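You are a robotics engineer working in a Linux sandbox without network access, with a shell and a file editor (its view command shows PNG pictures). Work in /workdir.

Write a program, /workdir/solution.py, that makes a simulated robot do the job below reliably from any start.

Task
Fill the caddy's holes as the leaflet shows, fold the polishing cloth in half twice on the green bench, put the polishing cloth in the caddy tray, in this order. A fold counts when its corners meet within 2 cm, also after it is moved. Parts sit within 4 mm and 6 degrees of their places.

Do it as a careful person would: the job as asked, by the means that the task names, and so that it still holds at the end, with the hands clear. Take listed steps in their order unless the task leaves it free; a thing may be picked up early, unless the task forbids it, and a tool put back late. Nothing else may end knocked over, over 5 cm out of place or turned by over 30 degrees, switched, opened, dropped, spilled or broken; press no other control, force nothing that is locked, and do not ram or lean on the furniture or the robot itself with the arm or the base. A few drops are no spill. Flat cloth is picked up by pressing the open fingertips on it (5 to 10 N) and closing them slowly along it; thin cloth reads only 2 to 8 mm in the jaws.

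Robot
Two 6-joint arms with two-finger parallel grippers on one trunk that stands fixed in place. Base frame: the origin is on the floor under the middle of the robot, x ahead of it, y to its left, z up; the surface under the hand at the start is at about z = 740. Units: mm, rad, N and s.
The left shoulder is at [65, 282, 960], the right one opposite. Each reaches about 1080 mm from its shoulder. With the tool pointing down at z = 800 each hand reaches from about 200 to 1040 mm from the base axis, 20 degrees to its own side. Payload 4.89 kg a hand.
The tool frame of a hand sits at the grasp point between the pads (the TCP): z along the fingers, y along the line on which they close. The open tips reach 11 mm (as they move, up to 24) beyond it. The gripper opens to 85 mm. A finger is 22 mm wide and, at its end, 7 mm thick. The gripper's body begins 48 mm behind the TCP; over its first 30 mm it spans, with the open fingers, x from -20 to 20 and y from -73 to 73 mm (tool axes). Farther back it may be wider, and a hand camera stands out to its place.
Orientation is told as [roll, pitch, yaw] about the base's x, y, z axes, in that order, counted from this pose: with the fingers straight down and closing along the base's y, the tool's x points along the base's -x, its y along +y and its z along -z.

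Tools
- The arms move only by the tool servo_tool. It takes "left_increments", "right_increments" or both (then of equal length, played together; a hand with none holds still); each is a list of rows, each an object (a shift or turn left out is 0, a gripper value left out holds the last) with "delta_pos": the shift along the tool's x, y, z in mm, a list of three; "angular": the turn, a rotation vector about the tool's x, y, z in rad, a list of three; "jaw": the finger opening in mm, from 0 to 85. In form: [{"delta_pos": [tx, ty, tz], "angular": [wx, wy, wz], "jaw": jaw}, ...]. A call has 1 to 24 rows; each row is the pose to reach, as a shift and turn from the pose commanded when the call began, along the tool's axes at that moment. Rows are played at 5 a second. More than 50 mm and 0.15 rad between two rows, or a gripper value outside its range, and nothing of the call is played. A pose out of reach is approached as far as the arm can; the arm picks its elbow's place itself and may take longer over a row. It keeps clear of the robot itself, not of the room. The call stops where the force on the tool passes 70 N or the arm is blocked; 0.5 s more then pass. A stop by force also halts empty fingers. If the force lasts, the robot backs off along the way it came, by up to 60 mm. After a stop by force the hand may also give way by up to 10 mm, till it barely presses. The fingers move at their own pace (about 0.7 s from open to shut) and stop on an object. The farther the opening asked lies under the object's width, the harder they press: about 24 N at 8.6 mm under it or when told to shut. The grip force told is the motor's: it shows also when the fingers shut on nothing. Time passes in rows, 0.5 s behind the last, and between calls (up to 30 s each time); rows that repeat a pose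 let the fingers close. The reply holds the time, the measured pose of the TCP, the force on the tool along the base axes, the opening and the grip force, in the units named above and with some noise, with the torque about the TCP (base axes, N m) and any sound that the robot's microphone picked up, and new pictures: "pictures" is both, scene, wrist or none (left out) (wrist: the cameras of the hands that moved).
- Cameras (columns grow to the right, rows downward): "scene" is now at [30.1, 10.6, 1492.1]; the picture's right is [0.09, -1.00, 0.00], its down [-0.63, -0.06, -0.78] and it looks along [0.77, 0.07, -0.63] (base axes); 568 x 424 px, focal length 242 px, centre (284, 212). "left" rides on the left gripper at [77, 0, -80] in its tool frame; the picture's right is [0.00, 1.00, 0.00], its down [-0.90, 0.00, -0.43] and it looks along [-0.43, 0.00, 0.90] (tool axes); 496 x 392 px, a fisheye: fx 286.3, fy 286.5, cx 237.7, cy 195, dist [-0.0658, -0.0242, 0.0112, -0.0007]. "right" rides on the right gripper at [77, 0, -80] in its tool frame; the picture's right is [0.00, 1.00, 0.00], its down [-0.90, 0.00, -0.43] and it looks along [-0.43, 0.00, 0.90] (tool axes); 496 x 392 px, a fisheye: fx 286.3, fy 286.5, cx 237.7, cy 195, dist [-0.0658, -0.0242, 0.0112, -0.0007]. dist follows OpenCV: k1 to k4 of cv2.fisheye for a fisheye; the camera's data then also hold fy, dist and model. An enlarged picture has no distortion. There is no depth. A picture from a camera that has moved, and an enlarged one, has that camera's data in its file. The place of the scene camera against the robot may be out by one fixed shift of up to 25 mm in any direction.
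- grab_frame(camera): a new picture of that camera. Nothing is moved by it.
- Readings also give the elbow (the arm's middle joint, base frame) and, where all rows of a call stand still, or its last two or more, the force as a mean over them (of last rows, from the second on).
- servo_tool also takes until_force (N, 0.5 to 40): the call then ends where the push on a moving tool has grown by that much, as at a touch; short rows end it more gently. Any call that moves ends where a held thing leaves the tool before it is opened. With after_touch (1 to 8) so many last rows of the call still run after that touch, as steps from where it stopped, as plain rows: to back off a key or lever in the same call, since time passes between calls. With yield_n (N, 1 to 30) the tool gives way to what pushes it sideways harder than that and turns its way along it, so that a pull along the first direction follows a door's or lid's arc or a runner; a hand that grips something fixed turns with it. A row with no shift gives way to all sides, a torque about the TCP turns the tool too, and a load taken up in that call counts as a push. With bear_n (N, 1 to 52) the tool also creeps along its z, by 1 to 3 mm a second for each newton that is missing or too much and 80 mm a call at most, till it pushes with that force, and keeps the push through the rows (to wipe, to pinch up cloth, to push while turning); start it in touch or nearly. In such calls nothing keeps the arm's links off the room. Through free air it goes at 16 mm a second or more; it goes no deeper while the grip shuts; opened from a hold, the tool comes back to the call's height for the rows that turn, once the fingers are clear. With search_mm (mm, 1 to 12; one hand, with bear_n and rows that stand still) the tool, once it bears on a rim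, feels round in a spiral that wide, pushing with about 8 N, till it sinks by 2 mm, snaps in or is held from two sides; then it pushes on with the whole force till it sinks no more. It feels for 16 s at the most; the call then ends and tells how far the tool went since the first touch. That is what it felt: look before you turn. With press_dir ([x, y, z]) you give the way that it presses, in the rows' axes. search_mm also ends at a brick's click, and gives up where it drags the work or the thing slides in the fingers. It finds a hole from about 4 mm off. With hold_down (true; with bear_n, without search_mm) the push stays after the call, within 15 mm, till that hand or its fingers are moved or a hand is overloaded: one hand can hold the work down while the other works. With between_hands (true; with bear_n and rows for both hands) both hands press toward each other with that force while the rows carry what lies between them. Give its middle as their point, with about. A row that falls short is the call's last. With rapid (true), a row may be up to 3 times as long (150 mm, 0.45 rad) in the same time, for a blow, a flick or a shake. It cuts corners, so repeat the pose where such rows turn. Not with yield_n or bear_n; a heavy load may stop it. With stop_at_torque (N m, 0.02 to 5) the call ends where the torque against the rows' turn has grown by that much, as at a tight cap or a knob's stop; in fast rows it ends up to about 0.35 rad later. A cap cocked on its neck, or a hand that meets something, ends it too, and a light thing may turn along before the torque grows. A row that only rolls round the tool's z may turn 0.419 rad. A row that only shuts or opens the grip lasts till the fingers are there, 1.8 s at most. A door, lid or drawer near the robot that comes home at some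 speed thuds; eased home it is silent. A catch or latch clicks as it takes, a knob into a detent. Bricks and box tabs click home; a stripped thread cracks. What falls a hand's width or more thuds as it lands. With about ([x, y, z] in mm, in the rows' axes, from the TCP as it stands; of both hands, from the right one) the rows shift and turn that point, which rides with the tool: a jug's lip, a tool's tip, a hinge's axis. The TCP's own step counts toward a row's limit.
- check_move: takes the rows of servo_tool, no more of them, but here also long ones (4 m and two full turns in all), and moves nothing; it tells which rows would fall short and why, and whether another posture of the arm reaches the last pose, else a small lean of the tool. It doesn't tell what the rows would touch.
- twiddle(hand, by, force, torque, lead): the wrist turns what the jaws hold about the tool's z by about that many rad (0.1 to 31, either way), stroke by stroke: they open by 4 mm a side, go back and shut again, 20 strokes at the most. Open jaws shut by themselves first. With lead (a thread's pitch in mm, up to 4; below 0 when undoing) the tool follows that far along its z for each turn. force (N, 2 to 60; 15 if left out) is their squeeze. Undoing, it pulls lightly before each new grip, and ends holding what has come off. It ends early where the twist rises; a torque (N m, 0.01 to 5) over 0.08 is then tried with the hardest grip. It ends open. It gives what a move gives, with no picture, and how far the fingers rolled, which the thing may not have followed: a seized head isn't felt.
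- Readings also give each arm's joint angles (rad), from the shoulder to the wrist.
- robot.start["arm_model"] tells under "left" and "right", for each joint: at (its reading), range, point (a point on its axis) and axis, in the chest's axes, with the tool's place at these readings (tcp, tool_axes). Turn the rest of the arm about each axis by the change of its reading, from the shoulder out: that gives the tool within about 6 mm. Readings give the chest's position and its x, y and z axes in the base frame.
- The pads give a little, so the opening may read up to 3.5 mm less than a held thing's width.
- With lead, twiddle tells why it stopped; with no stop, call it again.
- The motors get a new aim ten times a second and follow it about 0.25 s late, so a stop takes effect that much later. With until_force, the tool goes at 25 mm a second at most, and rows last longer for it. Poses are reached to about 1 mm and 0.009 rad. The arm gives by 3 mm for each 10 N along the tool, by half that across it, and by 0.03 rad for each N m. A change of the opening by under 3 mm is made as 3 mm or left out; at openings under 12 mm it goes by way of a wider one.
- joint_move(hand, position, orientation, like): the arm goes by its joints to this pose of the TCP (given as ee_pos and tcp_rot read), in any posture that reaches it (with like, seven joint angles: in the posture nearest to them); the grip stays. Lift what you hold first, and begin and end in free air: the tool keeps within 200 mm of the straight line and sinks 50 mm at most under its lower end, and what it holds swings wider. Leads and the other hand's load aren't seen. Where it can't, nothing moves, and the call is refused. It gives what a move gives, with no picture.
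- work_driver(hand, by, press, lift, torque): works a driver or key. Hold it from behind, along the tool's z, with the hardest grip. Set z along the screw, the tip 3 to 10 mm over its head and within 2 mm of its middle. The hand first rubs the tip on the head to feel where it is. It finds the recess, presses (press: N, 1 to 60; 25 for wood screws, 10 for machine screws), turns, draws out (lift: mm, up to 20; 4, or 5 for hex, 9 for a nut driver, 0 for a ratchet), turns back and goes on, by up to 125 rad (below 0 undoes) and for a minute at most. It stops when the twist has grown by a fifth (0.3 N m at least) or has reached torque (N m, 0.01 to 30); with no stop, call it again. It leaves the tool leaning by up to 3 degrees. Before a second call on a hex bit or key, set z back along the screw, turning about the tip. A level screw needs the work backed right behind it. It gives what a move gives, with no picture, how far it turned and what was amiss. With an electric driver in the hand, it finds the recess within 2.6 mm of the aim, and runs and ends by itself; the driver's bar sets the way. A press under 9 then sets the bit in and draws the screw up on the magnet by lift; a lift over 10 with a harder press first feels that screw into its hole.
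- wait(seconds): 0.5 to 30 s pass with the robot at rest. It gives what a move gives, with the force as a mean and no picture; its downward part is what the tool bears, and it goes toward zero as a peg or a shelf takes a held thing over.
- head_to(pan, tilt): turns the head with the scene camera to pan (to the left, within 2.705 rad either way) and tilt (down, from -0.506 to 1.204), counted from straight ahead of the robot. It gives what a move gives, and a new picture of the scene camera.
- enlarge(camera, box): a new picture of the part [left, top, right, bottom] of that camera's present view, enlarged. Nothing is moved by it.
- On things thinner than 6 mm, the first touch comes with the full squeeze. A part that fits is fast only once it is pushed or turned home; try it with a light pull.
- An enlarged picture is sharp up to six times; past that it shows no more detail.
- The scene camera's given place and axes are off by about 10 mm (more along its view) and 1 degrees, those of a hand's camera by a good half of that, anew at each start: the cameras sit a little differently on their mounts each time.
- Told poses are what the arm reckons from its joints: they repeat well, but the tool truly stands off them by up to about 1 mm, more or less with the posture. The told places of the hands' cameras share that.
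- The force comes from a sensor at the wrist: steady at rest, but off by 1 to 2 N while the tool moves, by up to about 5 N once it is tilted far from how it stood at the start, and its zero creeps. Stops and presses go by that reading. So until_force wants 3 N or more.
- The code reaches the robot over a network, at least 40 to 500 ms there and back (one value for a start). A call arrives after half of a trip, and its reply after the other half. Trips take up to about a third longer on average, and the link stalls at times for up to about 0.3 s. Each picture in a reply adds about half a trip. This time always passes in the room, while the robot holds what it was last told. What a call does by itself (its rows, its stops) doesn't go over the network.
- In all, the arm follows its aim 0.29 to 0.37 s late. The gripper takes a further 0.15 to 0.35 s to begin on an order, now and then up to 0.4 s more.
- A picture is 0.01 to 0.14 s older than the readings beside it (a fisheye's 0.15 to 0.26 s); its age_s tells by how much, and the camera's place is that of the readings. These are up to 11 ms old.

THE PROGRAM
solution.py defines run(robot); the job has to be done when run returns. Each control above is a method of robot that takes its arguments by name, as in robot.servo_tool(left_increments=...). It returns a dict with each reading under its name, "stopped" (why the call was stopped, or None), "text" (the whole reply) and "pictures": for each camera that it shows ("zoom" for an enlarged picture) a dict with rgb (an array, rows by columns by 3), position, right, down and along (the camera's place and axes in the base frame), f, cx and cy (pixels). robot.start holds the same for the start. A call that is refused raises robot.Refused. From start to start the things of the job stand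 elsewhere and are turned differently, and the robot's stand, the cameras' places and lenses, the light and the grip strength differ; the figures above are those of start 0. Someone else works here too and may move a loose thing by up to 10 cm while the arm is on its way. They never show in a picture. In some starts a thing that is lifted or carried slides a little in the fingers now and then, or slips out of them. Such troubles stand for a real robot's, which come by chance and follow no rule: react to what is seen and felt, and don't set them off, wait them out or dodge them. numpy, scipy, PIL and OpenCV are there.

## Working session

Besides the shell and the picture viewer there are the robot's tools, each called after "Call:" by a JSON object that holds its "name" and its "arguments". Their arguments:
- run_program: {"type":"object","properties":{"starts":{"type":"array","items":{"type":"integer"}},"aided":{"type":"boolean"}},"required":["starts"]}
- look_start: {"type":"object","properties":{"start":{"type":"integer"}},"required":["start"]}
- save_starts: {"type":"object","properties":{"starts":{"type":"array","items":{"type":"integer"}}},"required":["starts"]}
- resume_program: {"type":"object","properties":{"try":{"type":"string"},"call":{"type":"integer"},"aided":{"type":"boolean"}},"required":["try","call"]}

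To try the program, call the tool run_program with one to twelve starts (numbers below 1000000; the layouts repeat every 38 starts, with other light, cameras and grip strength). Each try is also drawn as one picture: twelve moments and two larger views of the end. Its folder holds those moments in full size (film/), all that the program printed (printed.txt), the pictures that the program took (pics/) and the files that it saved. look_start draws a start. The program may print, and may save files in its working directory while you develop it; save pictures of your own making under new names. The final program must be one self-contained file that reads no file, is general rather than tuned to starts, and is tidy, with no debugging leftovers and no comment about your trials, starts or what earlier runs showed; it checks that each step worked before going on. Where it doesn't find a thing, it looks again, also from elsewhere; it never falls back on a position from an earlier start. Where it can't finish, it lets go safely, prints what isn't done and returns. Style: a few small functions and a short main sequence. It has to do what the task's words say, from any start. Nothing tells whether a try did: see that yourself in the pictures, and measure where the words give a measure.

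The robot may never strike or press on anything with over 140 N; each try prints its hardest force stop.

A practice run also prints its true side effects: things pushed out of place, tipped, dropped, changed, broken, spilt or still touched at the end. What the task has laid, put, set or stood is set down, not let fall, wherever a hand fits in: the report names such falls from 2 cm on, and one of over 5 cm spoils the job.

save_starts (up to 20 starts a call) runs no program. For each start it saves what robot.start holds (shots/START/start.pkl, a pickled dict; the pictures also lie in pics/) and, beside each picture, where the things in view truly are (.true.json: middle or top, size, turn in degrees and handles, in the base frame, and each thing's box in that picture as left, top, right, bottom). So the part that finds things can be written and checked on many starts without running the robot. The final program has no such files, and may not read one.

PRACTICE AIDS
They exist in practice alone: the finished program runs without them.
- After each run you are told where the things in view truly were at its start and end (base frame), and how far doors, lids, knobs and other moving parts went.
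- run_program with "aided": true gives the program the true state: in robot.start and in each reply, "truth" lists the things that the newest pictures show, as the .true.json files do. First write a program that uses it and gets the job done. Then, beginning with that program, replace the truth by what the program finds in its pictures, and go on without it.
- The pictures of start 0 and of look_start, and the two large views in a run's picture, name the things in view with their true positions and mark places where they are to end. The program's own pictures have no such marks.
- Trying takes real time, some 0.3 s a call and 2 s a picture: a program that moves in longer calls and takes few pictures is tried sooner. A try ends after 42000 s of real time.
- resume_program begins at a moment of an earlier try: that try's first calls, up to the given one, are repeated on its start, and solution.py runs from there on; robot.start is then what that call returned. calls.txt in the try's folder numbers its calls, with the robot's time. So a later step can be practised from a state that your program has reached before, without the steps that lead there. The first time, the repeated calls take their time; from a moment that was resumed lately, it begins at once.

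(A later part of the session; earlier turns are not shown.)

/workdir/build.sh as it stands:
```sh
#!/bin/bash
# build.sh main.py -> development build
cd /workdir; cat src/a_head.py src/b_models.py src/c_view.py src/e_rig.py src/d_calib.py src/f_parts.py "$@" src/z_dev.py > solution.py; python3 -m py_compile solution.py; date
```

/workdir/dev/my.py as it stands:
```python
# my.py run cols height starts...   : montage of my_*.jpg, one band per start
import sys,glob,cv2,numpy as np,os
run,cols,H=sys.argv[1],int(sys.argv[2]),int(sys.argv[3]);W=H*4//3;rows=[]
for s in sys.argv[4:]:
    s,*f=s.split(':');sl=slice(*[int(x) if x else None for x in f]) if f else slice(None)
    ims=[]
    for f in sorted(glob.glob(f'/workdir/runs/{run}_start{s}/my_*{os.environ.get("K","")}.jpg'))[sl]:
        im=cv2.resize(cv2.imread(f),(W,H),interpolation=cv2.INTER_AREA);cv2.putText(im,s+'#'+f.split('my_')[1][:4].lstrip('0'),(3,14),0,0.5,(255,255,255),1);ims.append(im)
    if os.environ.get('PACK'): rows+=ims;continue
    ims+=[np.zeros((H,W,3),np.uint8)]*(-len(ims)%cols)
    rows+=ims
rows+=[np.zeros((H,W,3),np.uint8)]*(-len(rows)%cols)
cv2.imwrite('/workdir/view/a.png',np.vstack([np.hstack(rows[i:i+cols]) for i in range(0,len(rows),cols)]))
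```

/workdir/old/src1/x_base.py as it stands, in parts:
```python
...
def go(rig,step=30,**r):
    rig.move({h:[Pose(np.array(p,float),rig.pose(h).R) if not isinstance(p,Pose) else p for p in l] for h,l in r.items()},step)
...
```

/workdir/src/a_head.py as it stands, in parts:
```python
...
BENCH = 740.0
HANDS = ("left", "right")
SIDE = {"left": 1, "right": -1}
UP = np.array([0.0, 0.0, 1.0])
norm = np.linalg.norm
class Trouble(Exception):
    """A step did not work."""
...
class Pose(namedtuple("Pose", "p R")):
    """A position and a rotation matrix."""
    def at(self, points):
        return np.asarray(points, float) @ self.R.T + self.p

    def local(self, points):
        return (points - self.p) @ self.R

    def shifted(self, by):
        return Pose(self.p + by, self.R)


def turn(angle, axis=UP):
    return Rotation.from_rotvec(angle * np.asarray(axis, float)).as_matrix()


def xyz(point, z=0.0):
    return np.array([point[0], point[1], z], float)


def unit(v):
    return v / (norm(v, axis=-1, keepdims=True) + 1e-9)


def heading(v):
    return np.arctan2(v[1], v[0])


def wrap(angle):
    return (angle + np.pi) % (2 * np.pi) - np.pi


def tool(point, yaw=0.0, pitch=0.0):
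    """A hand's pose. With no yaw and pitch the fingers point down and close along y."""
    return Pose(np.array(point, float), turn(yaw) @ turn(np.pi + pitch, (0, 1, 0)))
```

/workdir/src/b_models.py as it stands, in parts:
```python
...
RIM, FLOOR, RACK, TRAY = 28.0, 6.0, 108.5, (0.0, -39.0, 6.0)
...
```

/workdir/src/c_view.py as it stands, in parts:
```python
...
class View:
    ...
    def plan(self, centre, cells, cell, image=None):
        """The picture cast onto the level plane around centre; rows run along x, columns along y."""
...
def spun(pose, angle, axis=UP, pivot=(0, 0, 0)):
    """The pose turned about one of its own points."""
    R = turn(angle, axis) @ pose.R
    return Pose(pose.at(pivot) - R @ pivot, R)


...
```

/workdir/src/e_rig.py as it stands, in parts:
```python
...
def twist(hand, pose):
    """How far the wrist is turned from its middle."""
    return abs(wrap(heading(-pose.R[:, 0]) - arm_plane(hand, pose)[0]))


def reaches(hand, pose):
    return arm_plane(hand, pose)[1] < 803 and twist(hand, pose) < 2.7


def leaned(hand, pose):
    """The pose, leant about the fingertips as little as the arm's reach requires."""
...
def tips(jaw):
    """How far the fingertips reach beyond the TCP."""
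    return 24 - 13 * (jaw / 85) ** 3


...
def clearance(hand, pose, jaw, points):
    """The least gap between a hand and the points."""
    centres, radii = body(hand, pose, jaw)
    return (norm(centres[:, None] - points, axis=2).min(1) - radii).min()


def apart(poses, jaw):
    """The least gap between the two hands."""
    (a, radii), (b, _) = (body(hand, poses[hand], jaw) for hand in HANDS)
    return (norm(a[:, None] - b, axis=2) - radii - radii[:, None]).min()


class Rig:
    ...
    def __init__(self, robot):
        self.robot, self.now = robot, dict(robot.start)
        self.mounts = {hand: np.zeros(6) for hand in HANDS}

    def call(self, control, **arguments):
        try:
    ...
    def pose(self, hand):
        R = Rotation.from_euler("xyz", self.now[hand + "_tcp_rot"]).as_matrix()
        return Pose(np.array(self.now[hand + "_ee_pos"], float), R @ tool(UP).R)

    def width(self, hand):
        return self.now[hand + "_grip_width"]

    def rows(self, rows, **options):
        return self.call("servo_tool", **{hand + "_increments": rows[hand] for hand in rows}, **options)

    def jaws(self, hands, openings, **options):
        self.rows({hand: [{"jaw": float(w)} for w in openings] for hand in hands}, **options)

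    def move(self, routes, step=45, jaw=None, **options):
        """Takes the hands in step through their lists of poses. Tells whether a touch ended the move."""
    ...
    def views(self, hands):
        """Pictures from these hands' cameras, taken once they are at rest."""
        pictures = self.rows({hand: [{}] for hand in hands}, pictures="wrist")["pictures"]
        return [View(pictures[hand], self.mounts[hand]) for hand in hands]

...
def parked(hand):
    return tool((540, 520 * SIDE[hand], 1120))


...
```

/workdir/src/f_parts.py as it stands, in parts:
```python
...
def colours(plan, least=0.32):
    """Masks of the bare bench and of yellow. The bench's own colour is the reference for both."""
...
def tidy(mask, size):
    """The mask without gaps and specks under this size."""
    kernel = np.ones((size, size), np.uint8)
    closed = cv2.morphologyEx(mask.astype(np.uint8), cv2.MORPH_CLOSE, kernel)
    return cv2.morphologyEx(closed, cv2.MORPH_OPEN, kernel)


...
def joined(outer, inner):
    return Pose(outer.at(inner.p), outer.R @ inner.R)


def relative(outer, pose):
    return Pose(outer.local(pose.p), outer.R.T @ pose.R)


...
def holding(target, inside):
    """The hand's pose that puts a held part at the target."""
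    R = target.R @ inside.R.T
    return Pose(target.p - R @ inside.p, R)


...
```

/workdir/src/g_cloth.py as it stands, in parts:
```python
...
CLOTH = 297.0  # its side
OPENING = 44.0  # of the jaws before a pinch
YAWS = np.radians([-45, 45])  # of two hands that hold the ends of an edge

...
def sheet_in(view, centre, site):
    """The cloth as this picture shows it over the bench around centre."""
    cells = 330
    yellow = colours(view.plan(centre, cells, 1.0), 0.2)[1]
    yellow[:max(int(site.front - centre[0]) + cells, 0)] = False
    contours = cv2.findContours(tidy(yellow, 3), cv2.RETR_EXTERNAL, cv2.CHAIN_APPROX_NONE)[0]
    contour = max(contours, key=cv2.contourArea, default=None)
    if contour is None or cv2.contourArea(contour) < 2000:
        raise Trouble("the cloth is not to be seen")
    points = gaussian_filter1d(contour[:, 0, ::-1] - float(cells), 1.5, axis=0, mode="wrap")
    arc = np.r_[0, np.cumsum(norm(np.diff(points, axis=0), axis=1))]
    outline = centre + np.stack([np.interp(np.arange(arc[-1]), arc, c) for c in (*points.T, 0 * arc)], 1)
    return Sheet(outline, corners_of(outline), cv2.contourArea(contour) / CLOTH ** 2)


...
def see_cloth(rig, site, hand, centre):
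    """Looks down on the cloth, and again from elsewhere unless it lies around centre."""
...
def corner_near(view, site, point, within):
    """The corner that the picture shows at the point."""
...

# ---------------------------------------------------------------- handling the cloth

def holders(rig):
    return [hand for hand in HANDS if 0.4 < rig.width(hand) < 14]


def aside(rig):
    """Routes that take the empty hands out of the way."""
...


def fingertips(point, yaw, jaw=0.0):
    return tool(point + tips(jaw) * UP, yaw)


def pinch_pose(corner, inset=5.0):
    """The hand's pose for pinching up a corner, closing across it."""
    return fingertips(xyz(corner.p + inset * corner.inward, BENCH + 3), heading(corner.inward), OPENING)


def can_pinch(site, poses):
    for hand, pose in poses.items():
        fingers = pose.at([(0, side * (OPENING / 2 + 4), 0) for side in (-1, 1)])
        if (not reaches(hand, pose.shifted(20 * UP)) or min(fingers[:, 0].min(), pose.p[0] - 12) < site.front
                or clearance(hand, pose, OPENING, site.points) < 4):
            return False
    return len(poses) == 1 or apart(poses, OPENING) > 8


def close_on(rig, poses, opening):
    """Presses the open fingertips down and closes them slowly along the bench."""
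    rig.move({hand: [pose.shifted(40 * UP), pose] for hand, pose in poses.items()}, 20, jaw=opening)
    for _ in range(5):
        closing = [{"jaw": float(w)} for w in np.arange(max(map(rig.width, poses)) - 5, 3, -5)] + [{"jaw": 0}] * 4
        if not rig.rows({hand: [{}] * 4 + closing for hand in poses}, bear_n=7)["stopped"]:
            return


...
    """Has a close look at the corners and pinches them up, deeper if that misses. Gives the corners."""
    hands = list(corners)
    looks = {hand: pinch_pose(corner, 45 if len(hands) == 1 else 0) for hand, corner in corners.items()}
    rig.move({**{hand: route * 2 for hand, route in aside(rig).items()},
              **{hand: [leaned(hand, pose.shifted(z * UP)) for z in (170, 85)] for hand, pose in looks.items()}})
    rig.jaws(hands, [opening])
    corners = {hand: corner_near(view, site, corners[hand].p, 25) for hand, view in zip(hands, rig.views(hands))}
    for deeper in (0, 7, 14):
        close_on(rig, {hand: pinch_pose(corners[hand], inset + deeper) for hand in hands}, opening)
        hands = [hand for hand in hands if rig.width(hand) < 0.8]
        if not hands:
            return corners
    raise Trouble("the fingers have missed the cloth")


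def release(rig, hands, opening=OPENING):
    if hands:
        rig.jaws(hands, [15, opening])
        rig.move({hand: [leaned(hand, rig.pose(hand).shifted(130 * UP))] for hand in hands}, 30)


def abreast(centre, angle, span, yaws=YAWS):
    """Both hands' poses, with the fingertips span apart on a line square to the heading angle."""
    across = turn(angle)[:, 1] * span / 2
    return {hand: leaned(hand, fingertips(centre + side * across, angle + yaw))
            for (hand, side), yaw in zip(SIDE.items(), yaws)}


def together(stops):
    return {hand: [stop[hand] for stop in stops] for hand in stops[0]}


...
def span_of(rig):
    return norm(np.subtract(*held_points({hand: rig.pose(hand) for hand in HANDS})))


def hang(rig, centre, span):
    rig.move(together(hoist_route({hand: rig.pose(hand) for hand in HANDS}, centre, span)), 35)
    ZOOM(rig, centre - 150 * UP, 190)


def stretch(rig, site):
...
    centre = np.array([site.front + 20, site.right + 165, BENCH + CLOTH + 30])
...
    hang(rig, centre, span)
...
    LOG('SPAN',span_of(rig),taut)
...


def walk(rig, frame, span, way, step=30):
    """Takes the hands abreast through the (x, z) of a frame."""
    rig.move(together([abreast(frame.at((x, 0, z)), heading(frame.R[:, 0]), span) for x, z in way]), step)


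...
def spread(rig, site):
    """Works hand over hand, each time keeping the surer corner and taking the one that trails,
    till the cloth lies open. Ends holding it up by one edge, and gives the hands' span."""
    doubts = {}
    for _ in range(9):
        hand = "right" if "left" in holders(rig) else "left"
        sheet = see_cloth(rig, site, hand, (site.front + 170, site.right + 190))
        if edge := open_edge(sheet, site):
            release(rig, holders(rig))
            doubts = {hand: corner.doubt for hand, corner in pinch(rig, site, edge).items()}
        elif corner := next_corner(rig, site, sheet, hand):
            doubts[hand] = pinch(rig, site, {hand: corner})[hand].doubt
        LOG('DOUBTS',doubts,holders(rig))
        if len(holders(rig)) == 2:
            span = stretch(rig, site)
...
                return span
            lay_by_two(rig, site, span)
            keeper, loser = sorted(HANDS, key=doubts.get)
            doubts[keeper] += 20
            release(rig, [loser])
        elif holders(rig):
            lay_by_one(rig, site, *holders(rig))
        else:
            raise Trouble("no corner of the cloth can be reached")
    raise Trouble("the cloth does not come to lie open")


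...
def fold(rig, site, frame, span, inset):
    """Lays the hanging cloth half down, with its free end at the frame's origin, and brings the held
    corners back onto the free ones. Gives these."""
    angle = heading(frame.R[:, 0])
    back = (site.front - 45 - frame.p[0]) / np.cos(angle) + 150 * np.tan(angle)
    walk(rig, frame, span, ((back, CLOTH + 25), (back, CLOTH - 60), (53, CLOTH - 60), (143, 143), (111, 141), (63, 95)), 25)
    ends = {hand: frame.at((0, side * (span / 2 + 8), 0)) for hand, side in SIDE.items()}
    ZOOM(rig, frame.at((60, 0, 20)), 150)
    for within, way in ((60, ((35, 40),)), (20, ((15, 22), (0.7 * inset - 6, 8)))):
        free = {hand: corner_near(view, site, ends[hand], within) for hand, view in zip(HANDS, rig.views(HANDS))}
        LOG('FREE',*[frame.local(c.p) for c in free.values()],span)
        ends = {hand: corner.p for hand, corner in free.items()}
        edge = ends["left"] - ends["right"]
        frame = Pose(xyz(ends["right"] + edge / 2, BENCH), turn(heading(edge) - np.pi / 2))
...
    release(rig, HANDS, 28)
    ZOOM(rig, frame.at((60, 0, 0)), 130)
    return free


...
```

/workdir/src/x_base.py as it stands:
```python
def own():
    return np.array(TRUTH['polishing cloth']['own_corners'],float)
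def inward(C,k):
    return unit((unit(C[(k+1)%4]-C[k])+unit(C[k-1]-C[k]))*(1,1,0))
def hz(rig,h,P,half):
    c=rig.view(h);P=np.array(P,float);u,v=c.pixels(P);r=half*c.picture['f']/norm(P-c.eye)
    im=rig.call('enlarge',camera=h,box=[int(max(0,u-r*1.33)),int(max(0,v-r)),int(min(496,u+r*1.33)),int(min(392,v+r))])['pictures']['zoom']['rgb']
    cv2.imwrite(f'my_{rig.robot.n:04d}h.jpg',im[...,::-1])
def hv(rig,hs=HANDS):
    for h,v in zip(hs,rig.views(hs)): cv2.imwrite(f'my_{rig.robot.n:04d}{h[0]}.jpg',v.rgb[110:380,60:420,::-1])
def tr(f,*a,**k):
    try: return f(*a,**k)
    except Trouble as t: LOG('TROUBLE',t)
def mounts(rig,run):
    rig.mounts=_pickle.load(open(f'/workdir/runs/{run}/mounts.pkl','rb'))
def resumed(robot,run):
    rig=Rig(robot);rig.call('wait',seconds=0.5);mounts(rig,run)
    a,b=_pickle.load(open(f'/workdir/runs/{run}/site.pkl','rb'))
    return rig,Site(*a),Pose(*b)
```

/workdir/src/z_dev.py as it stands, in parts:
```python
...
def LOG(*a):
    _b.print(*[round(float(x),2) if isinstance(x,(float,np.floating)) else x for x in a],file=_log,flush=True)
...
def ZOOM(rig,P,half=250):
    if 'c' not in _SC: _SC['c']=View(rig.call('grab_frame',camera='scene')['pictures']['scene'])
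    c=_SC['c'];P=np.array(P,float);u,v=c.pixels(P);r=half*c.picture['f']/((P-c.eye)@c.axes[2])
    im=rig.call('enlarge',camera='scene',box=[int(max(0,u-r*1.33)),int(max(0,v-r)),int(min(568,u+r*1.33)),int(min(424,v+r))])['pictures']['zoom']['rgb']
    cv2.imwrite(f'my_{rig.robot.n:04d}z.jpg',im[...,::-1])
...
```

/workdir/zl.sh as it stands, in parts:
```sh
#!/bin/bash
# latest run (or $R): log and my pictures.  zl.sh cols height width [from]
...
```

View /workdir/view/a.png

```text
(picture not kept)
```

```bash
cd /workdir && python3 - <<'EOF'
p='src/g_cloth.py';s=open(p).read()
def sub(a,b,new):
    global s
    i=s.index(a);j=s.index(b,i) if b else len(s);s=s[:i]+new+s[j:]
sub("def stretch(","def walk",'''def stretch(rig, site):
    """Hangs the cloth from both hands, nearly a side's length apart if it allows. Gives their span."""
    centre = np.array([site.front + 20, site.right + 165, BENCH + CLOTH + 30])
    span = min(span_of(rig) - 10, 335)
    hang(rig, centre, span)
    taut = span < CLOTH - 35 and rig.move(together([abreast(centre, 0, CLOTH - 32)]), 2, until_force=3)
    LOG('SPAN',span_of(rig),taut)
    return span_of(rig) - 12 * taut


''')
s=s.replace("if edge and abs(span + 15 - CLOTH) < 16:","if edge and span > CLOTH - 40:")
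s=s.replace("def pinch(rig, site, corners, inset=5.0):","def pinch(rig, site, corners, inset=4.0, opening=OPENING):").replace("    hands, opening = list(corners), OPENING\n","    hands = list(corners)\n")
s=s.replace("        walk(rig, frame, span, way, 15)","        walk(rig, frame, span + 8, way, 15)")
open(p,'w').write(s)
EOF
cat > src/x1.py <<'EOF'
def run(robot):
    rig,site,caddy=resumed(robot,'038_start6')
    frame = Pose(np.array([site.front + 115, site.right + 205, BENCH]), turn(-np.pi / 6))
    ends = fold(rig, site, frame, spread(rig, site), 4)
    sheet = see_cloth(rig, site, "left", frame.at((75, 0, 0)))
    for h in HANDS:
        c=pinch(rig,site,{h:ends[h]},20,28)[h]
        here=rig.pose(h)
        rig.move({h:[here.shifted(60*UP+25*c.inward)]},20);ZOOM(rig,c.p+40*UP+30*c.inward,70)
        rig.move({h:[here.shifted(6*UP)]},20);release(rig,[h],24);rig.move(aside(rig));ZOOM(rig,c.p+20*c.inward,60)
EOF
./build.sh src/g_cloth.py src/x_base.py src/x1.py
```

```text
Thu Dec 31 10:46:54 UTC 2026
```

Call:
{"name": "resume_program", "arguments": {"try": "038_start6", "call": 170, "aided": true}}

```text
start 6: the program ran to its end; ended at 502 s after 49 calls; force stops 0; side effects: none; picture: runs/040_start6/film.png
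truly, at the start (base frame, mm): polishing caddy middle [736.0, -304.0, 754.0], turned -68.0 degrees; shellac bottle middle [687.0, 294.0, 798.0], turned 48.0 degrees; oil dropper middle [812.0, -75.0, 791.0], turned 28.0 degrees; beeswax jar middle [905.0, 169.0, 767.0], turned -59.0 degrees; cork block middle [791.0, 4.0, 762.0], turned -143.0 degrees; polishing cloth middle [615.0, 138.0, 759.0], its own corners [[590.0, 236.0, 741.0], [662.0, 181.0, 744.0], [576.0, 34.0, 741.0], [648.0, 73.0, 758.0]], 20% lying open; green bench top [878.0, -120.0, 740.0], turned -90.0 degrees; caddy tray top [699.0, -318.0, 746.0], turned -68.0 degrees
truly, at the end (base frame, mm): polishing caddy middle [739.0, -305.0, 754.0], turned -68.0 degrees; shellac bottle middle [811.0, -192.0, 804.0], turned 11.0 degrees; oil dropper middle [828.0, -235.0, 797.0], turned -85.0 degrees; beeswax jar middle [848.0, -286.0, 773.0], turned -112.0 degrees; cork block middle [871.0, -341.0, 768.0], turned 112.0 degrees; polishing cloth middle [722.0, 116.0, 742.0], its own corners [[578.0, 35.0, 745.0], [588.0, 44.0, 742.0], [746.0, 273.0, 743.0], [744.0, 275.0, 741.0]], 51% lying open; green bench top [878.0, -120.0, 740.0], turned -90.0 degrees; caddy tray top [703.0, -320.0, 746.0], turned -68.0 degrees
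real 221
```

```bash
cd /workdir && A=9 ./zl.sh 4 300 150 1
```

```text
040_start6
  #9 L6 [646 240 765] a-48 w44 R6 [638 -37 765] a45 w44 
  #10 L16 [645 239 764] a-48 F[-0.9 -2.1 5.8] w2.0 R16 [637 -38 764] a45 F[-3.2 -0.3 6.7] w1.5 {'bear_n': 7}
   T [[903,-12,749],[642,-34,741],[644,242,753],[908,189,756]]
DOUBTS {'left': (0.0761987552078125),'right': (2.279735641693847)} ['left','right']
  #11 L12 [557 238 1088] a-45 w2.0 R12 [557 -27 1088] a45 w1.5 
   T [[566,-32,797],[562,-23,1065],[555,241,1078],[594,252,815]]
   T [[565,-31,797],[562,-23,1065],[555,241,1078],[601,252,816]]
   T [[561,-29,796],[562,-23,1065],[555,241,1078],[598,253,815]]
SPAN 266 False
  #14 L24 [656 296 1000] a-75 w2.0 R24 [523 65 1000] a15 w1.5 
   T [[498,88,712],[530,67,977],[656,300,990],[653,330,741]]
  #15 L16 [773 228 859] a-75 w2.0 R16 [639 -1.5 858] a15 w1.5 
   T [[586,31,744],[646,0,835],[773,232,848],[752,273,741]]
CLOSE [722 267] (751,270) d0 off[ 3. 44.]
CLOSE [581  23] (588,33) d2 off[ 3. 67.]
FREE [ 23 157   2. ] [   0.9 -129    2. ] 266
  #18 L5 [775 245 803] a-79 w2.0 R5 [620 19 804] a11 w1.5 
   T [[586,31,744],[627,21,781],[775,249,792],[752,273,741]]
   T [[586,31,744],[627,21,781],[775,248,792],[752,273,741]]
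CLOSE [750 270] (751,271) d0 off[ 2. 33.]
CLOSE [587  32] (588,32) d2 off[ 3. 40.]
FREE [  0.  144   2. ] [   1.  -144    2. ] 266
  #20 L4 [744 266 772] a-79 w2.0 R4 [589 39 771] a11 w1.5 
   T [[585,32,744],[596,40,748],[744,270,762],[751,273,741]]
  #21 L2 [744 266 772] a-79 w28 R2 [590 39 771] a11 w27 
   T [[585,32,744],[599,35,745],[750,271,753],[751,273,741]]
  #22 L5 [744 266 902] a-79 w28 R5 [589 39 901] a11 w27 
   T [[585,32,744],[599,35,745],[748,271,749],[751,273,741]]
  #24 L14 [712 107 1172] [  0   3 -15] w28 R14 [537 -519 1121] a0 w27 
SHEET 0.5 (587,33) d4 (873,196) d9 (700,-50) d13 (750,271) d19
  #26 L11 [757 226 850] a-81 w28 R11 [540 -519 1120] a0 w27 
  #27 L1 [757 227 850] a-81 w28 
CLOSE [751.  270] (751,271) d0 off[2. 3.]
  #29 L6 [754 251 765] a-81 w28 
   T [[585,32,744],[599,35,745],[744,269,741],[750,274,741]]
  #30 L13 [754 251 765] a-81 F[0.9 0.5 6.7] w2.0 {'bear_n': 7}
   T [[585,36,744],[596,45,743],[751,276,748],[743,274,740]]
  #31 L4 [757 226 822] a-81 w2.0 
   T [[585,35,744],[596,45,743],[754,250,802],[746,275,741]]
  #33 L3 [755 251 771] a-81 w2.0 
   T [[585,36,744],[595,46,743],[752,275,751],[746,276,741]]
  #34 L2 [755 251 771] a-81 w24 
   T [[585,35,744],[595,46,743],[748,273,746],[747,276,741]]
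  #35 L5 [755 251 902] a-81 w24 
  #36 L11 [539 518 1119] a0 w24 R11 [540 -519 1120] a0 w27 
  #38 L16 [540 520 1120] a0 w24 R16 [630 42 849] a14 w27 
  #39 R1 [630 42 849] a14 w27 
CLOSE [588  32. ] (587,37) d1 off[ 2. 12.]
  #41 R6 [606 40 765] a12 w27 
   T [[586,36,743],[590,50,741],[748,273,746],[747,276,741]]
  #42 R12 [607 41 766] a12 F[-1.4 -0.9 7.4] w1.2 {'bear_n': 7}
   T [[585,31,740],[591,42,741],[746,273,743],[744,275,741]]
  #43 R4 [631 45 822] a12 w1.2 
   T [[581,35,745],[620,41,787],[746,273,743],[744,275,741]]
  #45 R3 [607 41 772] a12 w1.2 
   T [[578,36,746],[593,45,741],[746,273,743],[744,275,741]]
  #46 R2 [607 41 772] a12 w24 
   T [[578,35,745],[588,45,742],[746,273,743],[744,275,741]]
  #47 R5 [607 41 902] a12 w24 
   T [[578,35,745],[588,44,742],[746,273,743],[744,275,741]]
  #48 L14 [540 519 1120] a0 w24 R14 [539 -519 1120] a0 w24 
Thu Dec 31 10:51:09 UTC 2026
```

View /workdir/view/a.png

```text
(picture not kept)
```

```bash
cd /workdir && cp src/g_cloth.py old/g_cloth_v2.py && python3 - <<'EOF'
p='src/g_cloth.py';s=open(p).read()
head=s[:s.index("# ---------------------------------------------------------------- handling the cloth")]
head=head.replace("OPENING = 44.0  # of the jaws before a pinch\n","OPENING, INSET = 30.0, 12.0  # of the jaws before a pinch, and its distance from the corner\nOVERHANG = 30.0  # of a stack of corners that is to be taken by its faces\n")
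head=head.replace("""    yellow = colours(view.plan(centre, cells, 1.0), 0.2)[1]
    yellow[:max(int(site.front - centre[0]) + cells, 0)] = False
""","""    over_bench = centre[0] + np.arange(-cells, cells + 1)[:, None] > site.front + 5
    yellow = colours(view.plan(centre, cells, 1.0), np.where(over_bench, 0.2, 0.4))[1]
""")
body='''# ---------------------------------------------------------------- handling the cloth
# A held corner has a frame at its tip, with x along its bisector; rig.grips has it in the hand's frame.

def holders(rig):
    return [hand for hand in HANDS if 0.7 < rig.width(hand) < 14]


def aside(rig):
    """Routes that take the empty hands out of the way."""
    return {hand: [parked(hand)] for hand in HANDS if hand not in holders(rig)}


def frame_of(corner):
    return Pose(corner.p, turn(heading(corner.inward)))


def pinch_pose(corner, inset=INSET):
    """The hand's pose for pinching up a corner, closing across it."""
    return tool(xyz(corner.p + inset * corner.inward, BENCH + 3 + tips(OPENING)), heading(corner.inward))


def can_pinch(site, hand, corner):
    pose = pinch_pose(corner)
    return (reaches(hand, pose.shifted(20 * UP)) and pose.p[0] > site.front + 16
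            and clearance(hand, pose, OPENING, site.points) > 4)


def close_look(rig, site, hand, corner):
    """Brings the hand's camera right over a corner. Gives the picture and the corner as it shows."""
    pose = pinch_pose(corner, 45)
    rig.move({**{other: route * 2 for other, route in aside(rig).items()},
              hand: [leaned(hand, pose.shifted(z * UP)) for z in (170, 85)]})
    view = rig.view(hand)
    return view, corner_near(view, site, corner.p, 25)


def pinch(rig, site, hand, corner):
    """Presses the open fingertips on a corner and closes them slowly; deeper, if that misses."""
    _, corner = close_look(rig, site, hand, corner)
    for more in (0, 6, 12):
        pose = pinch_pose(corner, INSET + more)
        rig.move({hand: [pose.shifted(40 * UP), pose]}, 20, jaw=OPENING + more)
        for _ in range(5):
            closing = [{"jaw": float(w)} for w in np.arange(rig.width(hand) - 4, 3, -4)] + [{"jaw": 0}] * 4
            if not rig.rows({hand: [{}] * 4 + closing}, bear_n=7)["stopped"]:
                break
        if hand in holders(rig):
            rig.grips[hand] = relative(rig.pose(hand), frame_of(corner))
            return corner
    raise Trouble("the fingers have missed the cloth")


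def clamp(rig, site, hand, corner):
    """Takes a stack of corners that juts out over the bench's edge by its faces."""
    view, corner = close_look(rig, site, hand, corner)
    bare = tidy(colours(view.plan(np.array([site.front, corner.p[1], BENCH]), 120, 1.0))[0], 5)[100:140]
    front = site.front - 20 + np.median([column.argmax() for column in bare.T if column[-1]] or [20])
    LOG('FRONT',front,site.front)
    if front - corner.p[0] < 18:
        raise Trouble("the cloth's corners do not jut out")
    R = turn(-0.9, (0, 1, 0)) @ tool(UP, -SIDE[hand] * np.pi / 2).R
    pose = Pose(corner.p + (front - 4 - corner.p[0]) / corner.inward[0] * corner.inward - tips(0) * R[:, 2], R)
    rig.move({hand: [pose.shifted((-50, 0, 90)), pose.shifted((-50, 0, -8))]}, 25, jaw=55)
    rig.move({hand: [pose.shifted((-10, 0, -6)), pose]}, 10)
    ZOOM(rig, corner.p, 70)
    rig.jaws([hand], [40, 25, 12, 0, 0])
    if hand not in holders(rig):
        raise Trouble("the fingers have missed the cloth")
    rig.grips[hand] = relative(rig.pose(hand), frame_of(corner))


def release(rig, hands):
    if hands:
        rig.jaws(hands, [18, 18])
        rig.move({hand: [leaned(hand, Pose(rig.pose(hand).at((0, 0, -35)) + z * UP, rig.pose(hand).R))
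                         for z in (0, 100)] for hand in hands}, 20)


def held_frames(rig):
    return {hand: joined(rig.pose(hand), rig.grips[hand]) for hand in holders(rig)}


def span_of(frames):
    return norm(frames["left"].p - frames["right"].p)


def abreast(grips, centre, angle, span, yaws=YAWS):
    """Both hands' poses, with the held corners span apart on a line square to the heading angle."""
    across = turn(angle)[:, 1] * span / 2
    return {hand: leaned(hand, holding(Pose(centre + side * across, turn(angle + yaw)), grips[hand]))
            for (hand, side), yaw in zip(SIDE.items(), yaws)}


def together(stops):
    return {hand: [stop[hand] for stop in stops] for hand in stops[0]}


def hoist_route(site, grips, frames, span):
    """The way up from two corners to where the cloth hangs free, on which the hands keep their distance."""
    left, right = frames["left"], frames["right"]
    line = wrap(heading(left.p - right.p) - np.pi / 2)
    yaws = YAWS + wrap(np.array([heading(frame.R[:, 0]) for frame in (left, right)]) - YAWS) - line
    start = np.r_[(left.p + right.p) / 2 + 110 * UP, line, yaws]
    end = np.r_[site.front + 20, site.right + 165, BENCH + CLOTH + 30, 0, YAWS]
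    return [abreast(grips, q[:3], q[3], span, q[4:]) for q in np.linspace(start, end, 5)]


def hang(rig, site, span):
    rig.move(together(hoist_route(site, rig.grips, held_frames(rig), span)), 35)
    ZOOM(rig, (site.front + 20, site.right + 165, BENCH + 170), 190)


def walk(rig, frame, span, way, step=30, **options):
    """Takes the held corners abreast through the (x, z) of a frame."""
    stops = [abreast(rig.grips, frame.at((x, 0, z)), heading(frame.R[:, 0]), span) for x, z in way]
    return rig.move(together(stops), step, **options)


def set_down(rig, site):
    """Lowers the hands that hold cloth to the bench, and lets go."""
    ahead = max([site.front + 150 - rig.pose(hand).p[0] for hand in holders(rig)] + [0])
    if holders(rig):
        rig.move({hand: [Pose(xyz(rig.pose(hand).p + (ahead, 0, 0), BENCH + 50), rig.pose(hand).R)]
                  for hand in holders(rig)}, 30)
    release(rig, [hand for hand in HANDS if rig.pose(hand).p[2] < BENCH + 100])


# ---------------------------------------------------------------- spreading the cloth

def stretch(rig, site):
    """Hangs the cloth from both hands, nearly a side's length apart if it allows. Gives the span."""
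    span = min(span_of(held_frames(rig)) - 10, 345)
    hang(rig, site, span)
    if span > CLOTH - 25:
        return span
    middle = Pose(np.mean([frame.p for frame in held_frames(rig).values()], 0), np.eye(3))
    taut = walk(rig, middle, CLOTH - 22, [(0, 0)], 2, until_force=3)
    LOG('SPAN',span_of(held_frames(rig)),taut)
    return span_of(held_frames(rig)) - 12 * taut


def lay_by_two(rig, site, span):
    """Lowers the cloth before the bench and draws it up over the edge, so that its lowest corners trail."""
    frame = Pose(np.array([site.front, site.right + max(span / 2, 140), BENCH]), np.eye(3))
    end = 50 + (CLOTH if span < 330 else 205)
    walk(rig, frame, span, ((-80, CLOTH + 20), (-80, 150), (end - 145, 150), (end - 5, 10)))


def lay_by_one(rig, site, hand):
    """Hangs the cloth from one hand, so that it falls open, and trails it across the bench."""
    middle = np.array([site.front + 160, site.right + 220, BENCH + tips(0)])
    way = [rig.pose(hand).shifted(150 * UP)]
    way += [tool(middle + (k * 110, k * 180 * SIDE[hand], z), -SIDE[hand] * np.pi / 2)
            for k, z in ((-1, 430), (-0.6, 350), (0.8, 50), (1, 10))]
    rig.move(aside(rig))
    rig.move({hand: [leaned(hand, stop) for stop in way]}, 35)


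def open_edge(sheet, site):
    """The two near corners, by hand, if the cloth lies open."""
    edges = [(np.inf, None)]
    for a, b in itertools.permutations(sheet.corners, 2):
        ahead = unit(np.cross(a.p - b.p, UP))
        if (abs(norm(a.p - b.p) - CLOTH + 12) < 25 and ahead[0] > 0.6 and ((sheet.outline - a.p) @ ahead).min() > -25
                and can_pinch(site, "left", a) and can_pinch(site, "right", b)):
            edges.append((a.doubt + b.doubt, {"left": a, "right": b}))
    doubt, edge = min(edges, key=lambda edge: edge[0])
    return edge if doubt < 90 and sheet.cover > 0.62 else None


def next_corner(rig, site, sheet, hand):
    """The corner for the free hand that is likeliest to be a true one: a sharp one that has trailed."""
    for corner in sorted(sheet.corners, key=lambda corner: corner.doubt + 0.5 * corner.p[0]):
        if can_pinch(site, hand, corner):
            if not holders(rig):
                return corner
            frames = {**held_frames(rig), hand: frame_of(corner)}
            grips = {**rig.grips, hand: relative(pinch_pose(corner), frames[hand])}
            stops = [{**{other: rig.pose(other) for other in HANDS}, hand: pose}
                     for pose in (pinch_pose(corner), pinch_pose(corner, 45).shifted(85 * UP))]
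            stops += hoist_route(site, grips, frames, span_of(frames) - 10)
            if min(apart(stop, OPENING) for stop in stops) > 12:
                return corner
    return None


def spread(rig, site):
    """Works hand over hand, each time keeping the surer corner and taking the one that trails,
    till the cloth lies open. Ends holding it up by one edge, and gives the span."""
    doubts = {}
    for _ in range(9):
        hand = "right" if "left" in holders(rig) else "left"
        sheet = see_cloth(rig, site, hand, (site.front + 170, site.right + 190))
        if edge := open_edge(sheet, site):
            release(rig, holders(rig))
            doubts = {hand: pinch(rig, site, hand, corner).doubt for hand, corner in edge.items()}
        elif corner := next_corner(rig, site, sheet, hand):
            doubts[hand] = pinch(rig, site, hand, corner).doubt
        LOG('DOUBTS',doubts,holders(rig))
        if len(holders(rig)) == 2:
            span = stretch(rig, site)
            if edge and span > CLOTH - 32:
                return span
            lay_by_two(rig, site, span)
            keeper, loser = sorted(HANDS, key=doubts.get)
            doubts[keeper] += 20
            release(rig, [loser])
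        elif holders(rig):
            lay_by_one(rig, site, *holders(rig))
        else:
            raise Trouble("no corner of the cloth can be reached")
    raise Trouble("the cloth does not come to lie open")


# ---------------------------------------------------------------- folding the cloth

def free_end(rig, site, frame, span, within):
    """The two corners of the laid end, by hand, and the frame that lies between them."""
    free = {hand: corner_near(view, site, frame.at((0, SIDE[hand] * (span / 2 + 4), 0)), within)
            for hand, view in zip(HANDS, rig.views(HANDS))}
    LOG('FREE',*[frame.local(c.p) for c in free.values()],span)
    edge = free["left"].p - free["right"].p
    return free, Pose(xyz(free["right"].p + edge / 2, BENCH), turn(heading(edge) - np.pi / 2))


def fold(rig, site, span, angle, y):
    """Lays the hanging cloth half down along the heading angle, with one corner jutting out over the
    bench's edge, and brings the held corners back onto the free ones. Gives these."""
    slant = abs(np.sin(angle)) * span / 2
    aim = Pose(np.array([site.front - OVERHANG + slant, y, BENCH]), turn(angle))
    back = -30 - 2.3 * slant
    for _ in range(3):
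        walk(rig, aim, span, ((back, CLOTH + 25), (back, CLOTH - 60), (30, CLOTH - 60), (120, 143), (88, 141), (45, 95)), 25)
        ZOOM(rig, aim.at((60, 0, 20)), 150)
        free, frame = free_end(rig, site, aim, span, 60)
        miss = site.front - OVERHANG - min(corner.p[0] for corner in free.values())
        if abs(miss) < 8:
            break
        aim = aim.shifted((miss, 0, 0))
    walk(rig, frame, span + 3, [(32, 40)], 15)
    free, frame = free_end(rig, site, frame, span, 25)
    walk(rig, frame, span + 6, [(12, 22), (-3, 10)], 15)
    release(rig, HANDS)
    ZOOM(rig, frame.at((60, 0, 0)), 130)
    return free


def fold_twice(rig, site):
    ends = fold(rig, site, spread(rig, site), -np.pi / 6, site.right + 205)
    sheet = see_cloth(rig, site, "left", ends["right"].p + (140, 90, 0))
    crease = ends["right"].p + np.cross(ends["left"].p - ends["right"].p, UP) / 2
    clamp(rig, site, "left", ends["right"])
    pinch(rig, site, "right", min(sheet.corners, key=lambda corner: norm(corner.p - crease)))
    span = span_of(held_frames(rig)) - 8
    hang(rig, site, span)
    ends = fold(rig, site, span, np.pi / 6, site.right + 75)
    see_cloth(rig, site, "left", ends["left"].p + (100, -25, 0))
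    return ends["left"]


def tray_route(site, caddy, grip):
    """The right hand's way of trailing the folded cloth along that diagonal of the tray which suits best."""
    options = []
    for angle, skew, steeper in itertools.product((45, 135, 225, 315), (0, -12, 12), (0, 0.2, 0.4, 0.55)):
        frame = joined(caddy, Pose(np.array(TRAY), turn(np.radians(angle + skew))))
        way = [holding(Pose(frame.at((x, 0, z)), frame.R), grip) for x, z in ((75, 240), (85, 195), (0, 110), (-105, 12))]
        way = [spun(pose, steeper, frame.R[:, 1], (0, 0, tips(0))) for pose in way]
        route = [leaned("right", pose) for pose in way]
        gap = min(clearance("right", pose, 18, site.points) for pose in route)
        options.append((max(12 - gap, 0) + 5 * steeper + abs(skew) / 8 + twist("right", route[-1])
                        + 20 * sum(not reaches("right", pose) for pose in route + way[-1:]), route, angle, skew, steeper, gap))
    LOG('TRAY',*[(round(o[0],1),*o[2:]) for o in sorted(options, key=lambda o: o[0])[:1]])
    return min(options, key=lambda option: option[0])[1]


def stow(rig, site, caddy, stack):
    """Takes the folded cloth by its four corners and lays it in the tray."""
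    clamp(rig, site, "right", stack)
    route = tray_route(site, caddy, rig.grips["right"])
    here = rig.pose("right")
    lift = [here.shifted(x * stack.inward + z * UP) for x, z in ((0, 30), (100, 180), (100, 340))]
    rig.move({"right": [leaned("right", pose) for pose in lift + [route[0].shifted(100 * UP)]]}, 35)
    ZOOM(rig, route[0].p, 160)
    rig.move({"right": route}, 20)
    release(rig, ["right"])
    ZOOM(rig, caddy.at(TRAY), 110)
    see_cloth(rig, site, "right", caddy.at(TRAY))


'''
open(p,'w').write(head+body)
p='src/e_rig.py';s=open(p).read()
s=s.replace("        self.mounts = {hand: np.zeros(6) for hand in HANDS}\n","        self.mounts = {hand: np.zeros(6) for hand in HANDS}\n        self.grips = {}\n")
open(p,'w').write(s)
EOF
cat > src/x1.py <<'EOF'
def run(robot):
    rig,site,caddy=resumed(robot,'038_start6')
    stack = fold_twice(rig, site)
    stow(rig, site, caddy, stack)
EOF
./build.sh src/g_cloth.py src/x_base.py src/x1.py
```

```text
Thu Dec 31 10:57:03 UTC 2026
```

Call:
{"name": "resume_program", "arguments": {"try": "038_start6", "call": 170, "aided": true}}

```text
start 6: the program ran to its end; ended at 541 s after 55 calls; force stops 0; side effects: pk cloth is still touched; picture: runs/041_start6/film.png
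truly, at the start (base frame, mm): polishing caddy middle [736.0, -304.0, 754.0], turned -68.0 degrees; shellac bottle middle [687.0, 294.0, 798.0], turned 48.0 degrees; oil dropper middle [812.0, -75.0, 791.0], turned 28.0 degrees; beeswax jar middle [905.0, 169.0, 767.0], turned -59.0 degrees; cork block middle [791.0, 4.0, 762.0], turned -143.0 degrees; polishing cloth middle [615.0, 138.0, 759.0], its own corners [[590.0, 236.0, 741.0], [662.0, 181.0, 744.0], [576.0, 34.0, 741.0], [648.0, 73.0, 758.0]], 20% lying open; green bench top [878.0, -120.0, 740.0], turned -90.0 degrees; caddy tray top [699.0, -318.0, 746.0], turned -68.0 degrees
truly, at the end (base frame, mm): polishing caddy middle [739.0, -305.0, 754.0], turned -68.0 degrees; shellac bottle middle [811.0, -192.0, 804.0], turned 11.0 degrees; oil dropper middle [828.0, -235.0, 797.0], turned -85.0 degrees; beeswax jar middle [848.0, -286.0, 773.0], turned -112.0 degrees; cork block middle [871.0, -341.0, 768.0], turned 112.0 degrees; polishing cloth middle [561.0, 78.0, 753.0], its own corners [[536.0, 73.0, 844.0], [544.0, 79.0, 841.0], [530.0, 176.0, 667.0], [511.0, 134.0, 658.0]], 20% lying open; green bench top [878.0, -120.0, 740.0], turned -90.0 degrees; caddy tray top [703.0, -320.0, 746.0], turned -68.0 degrees
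CRASH )
<run_path>.Trouble: a corner of the cloth is not where it should be

real 432
```

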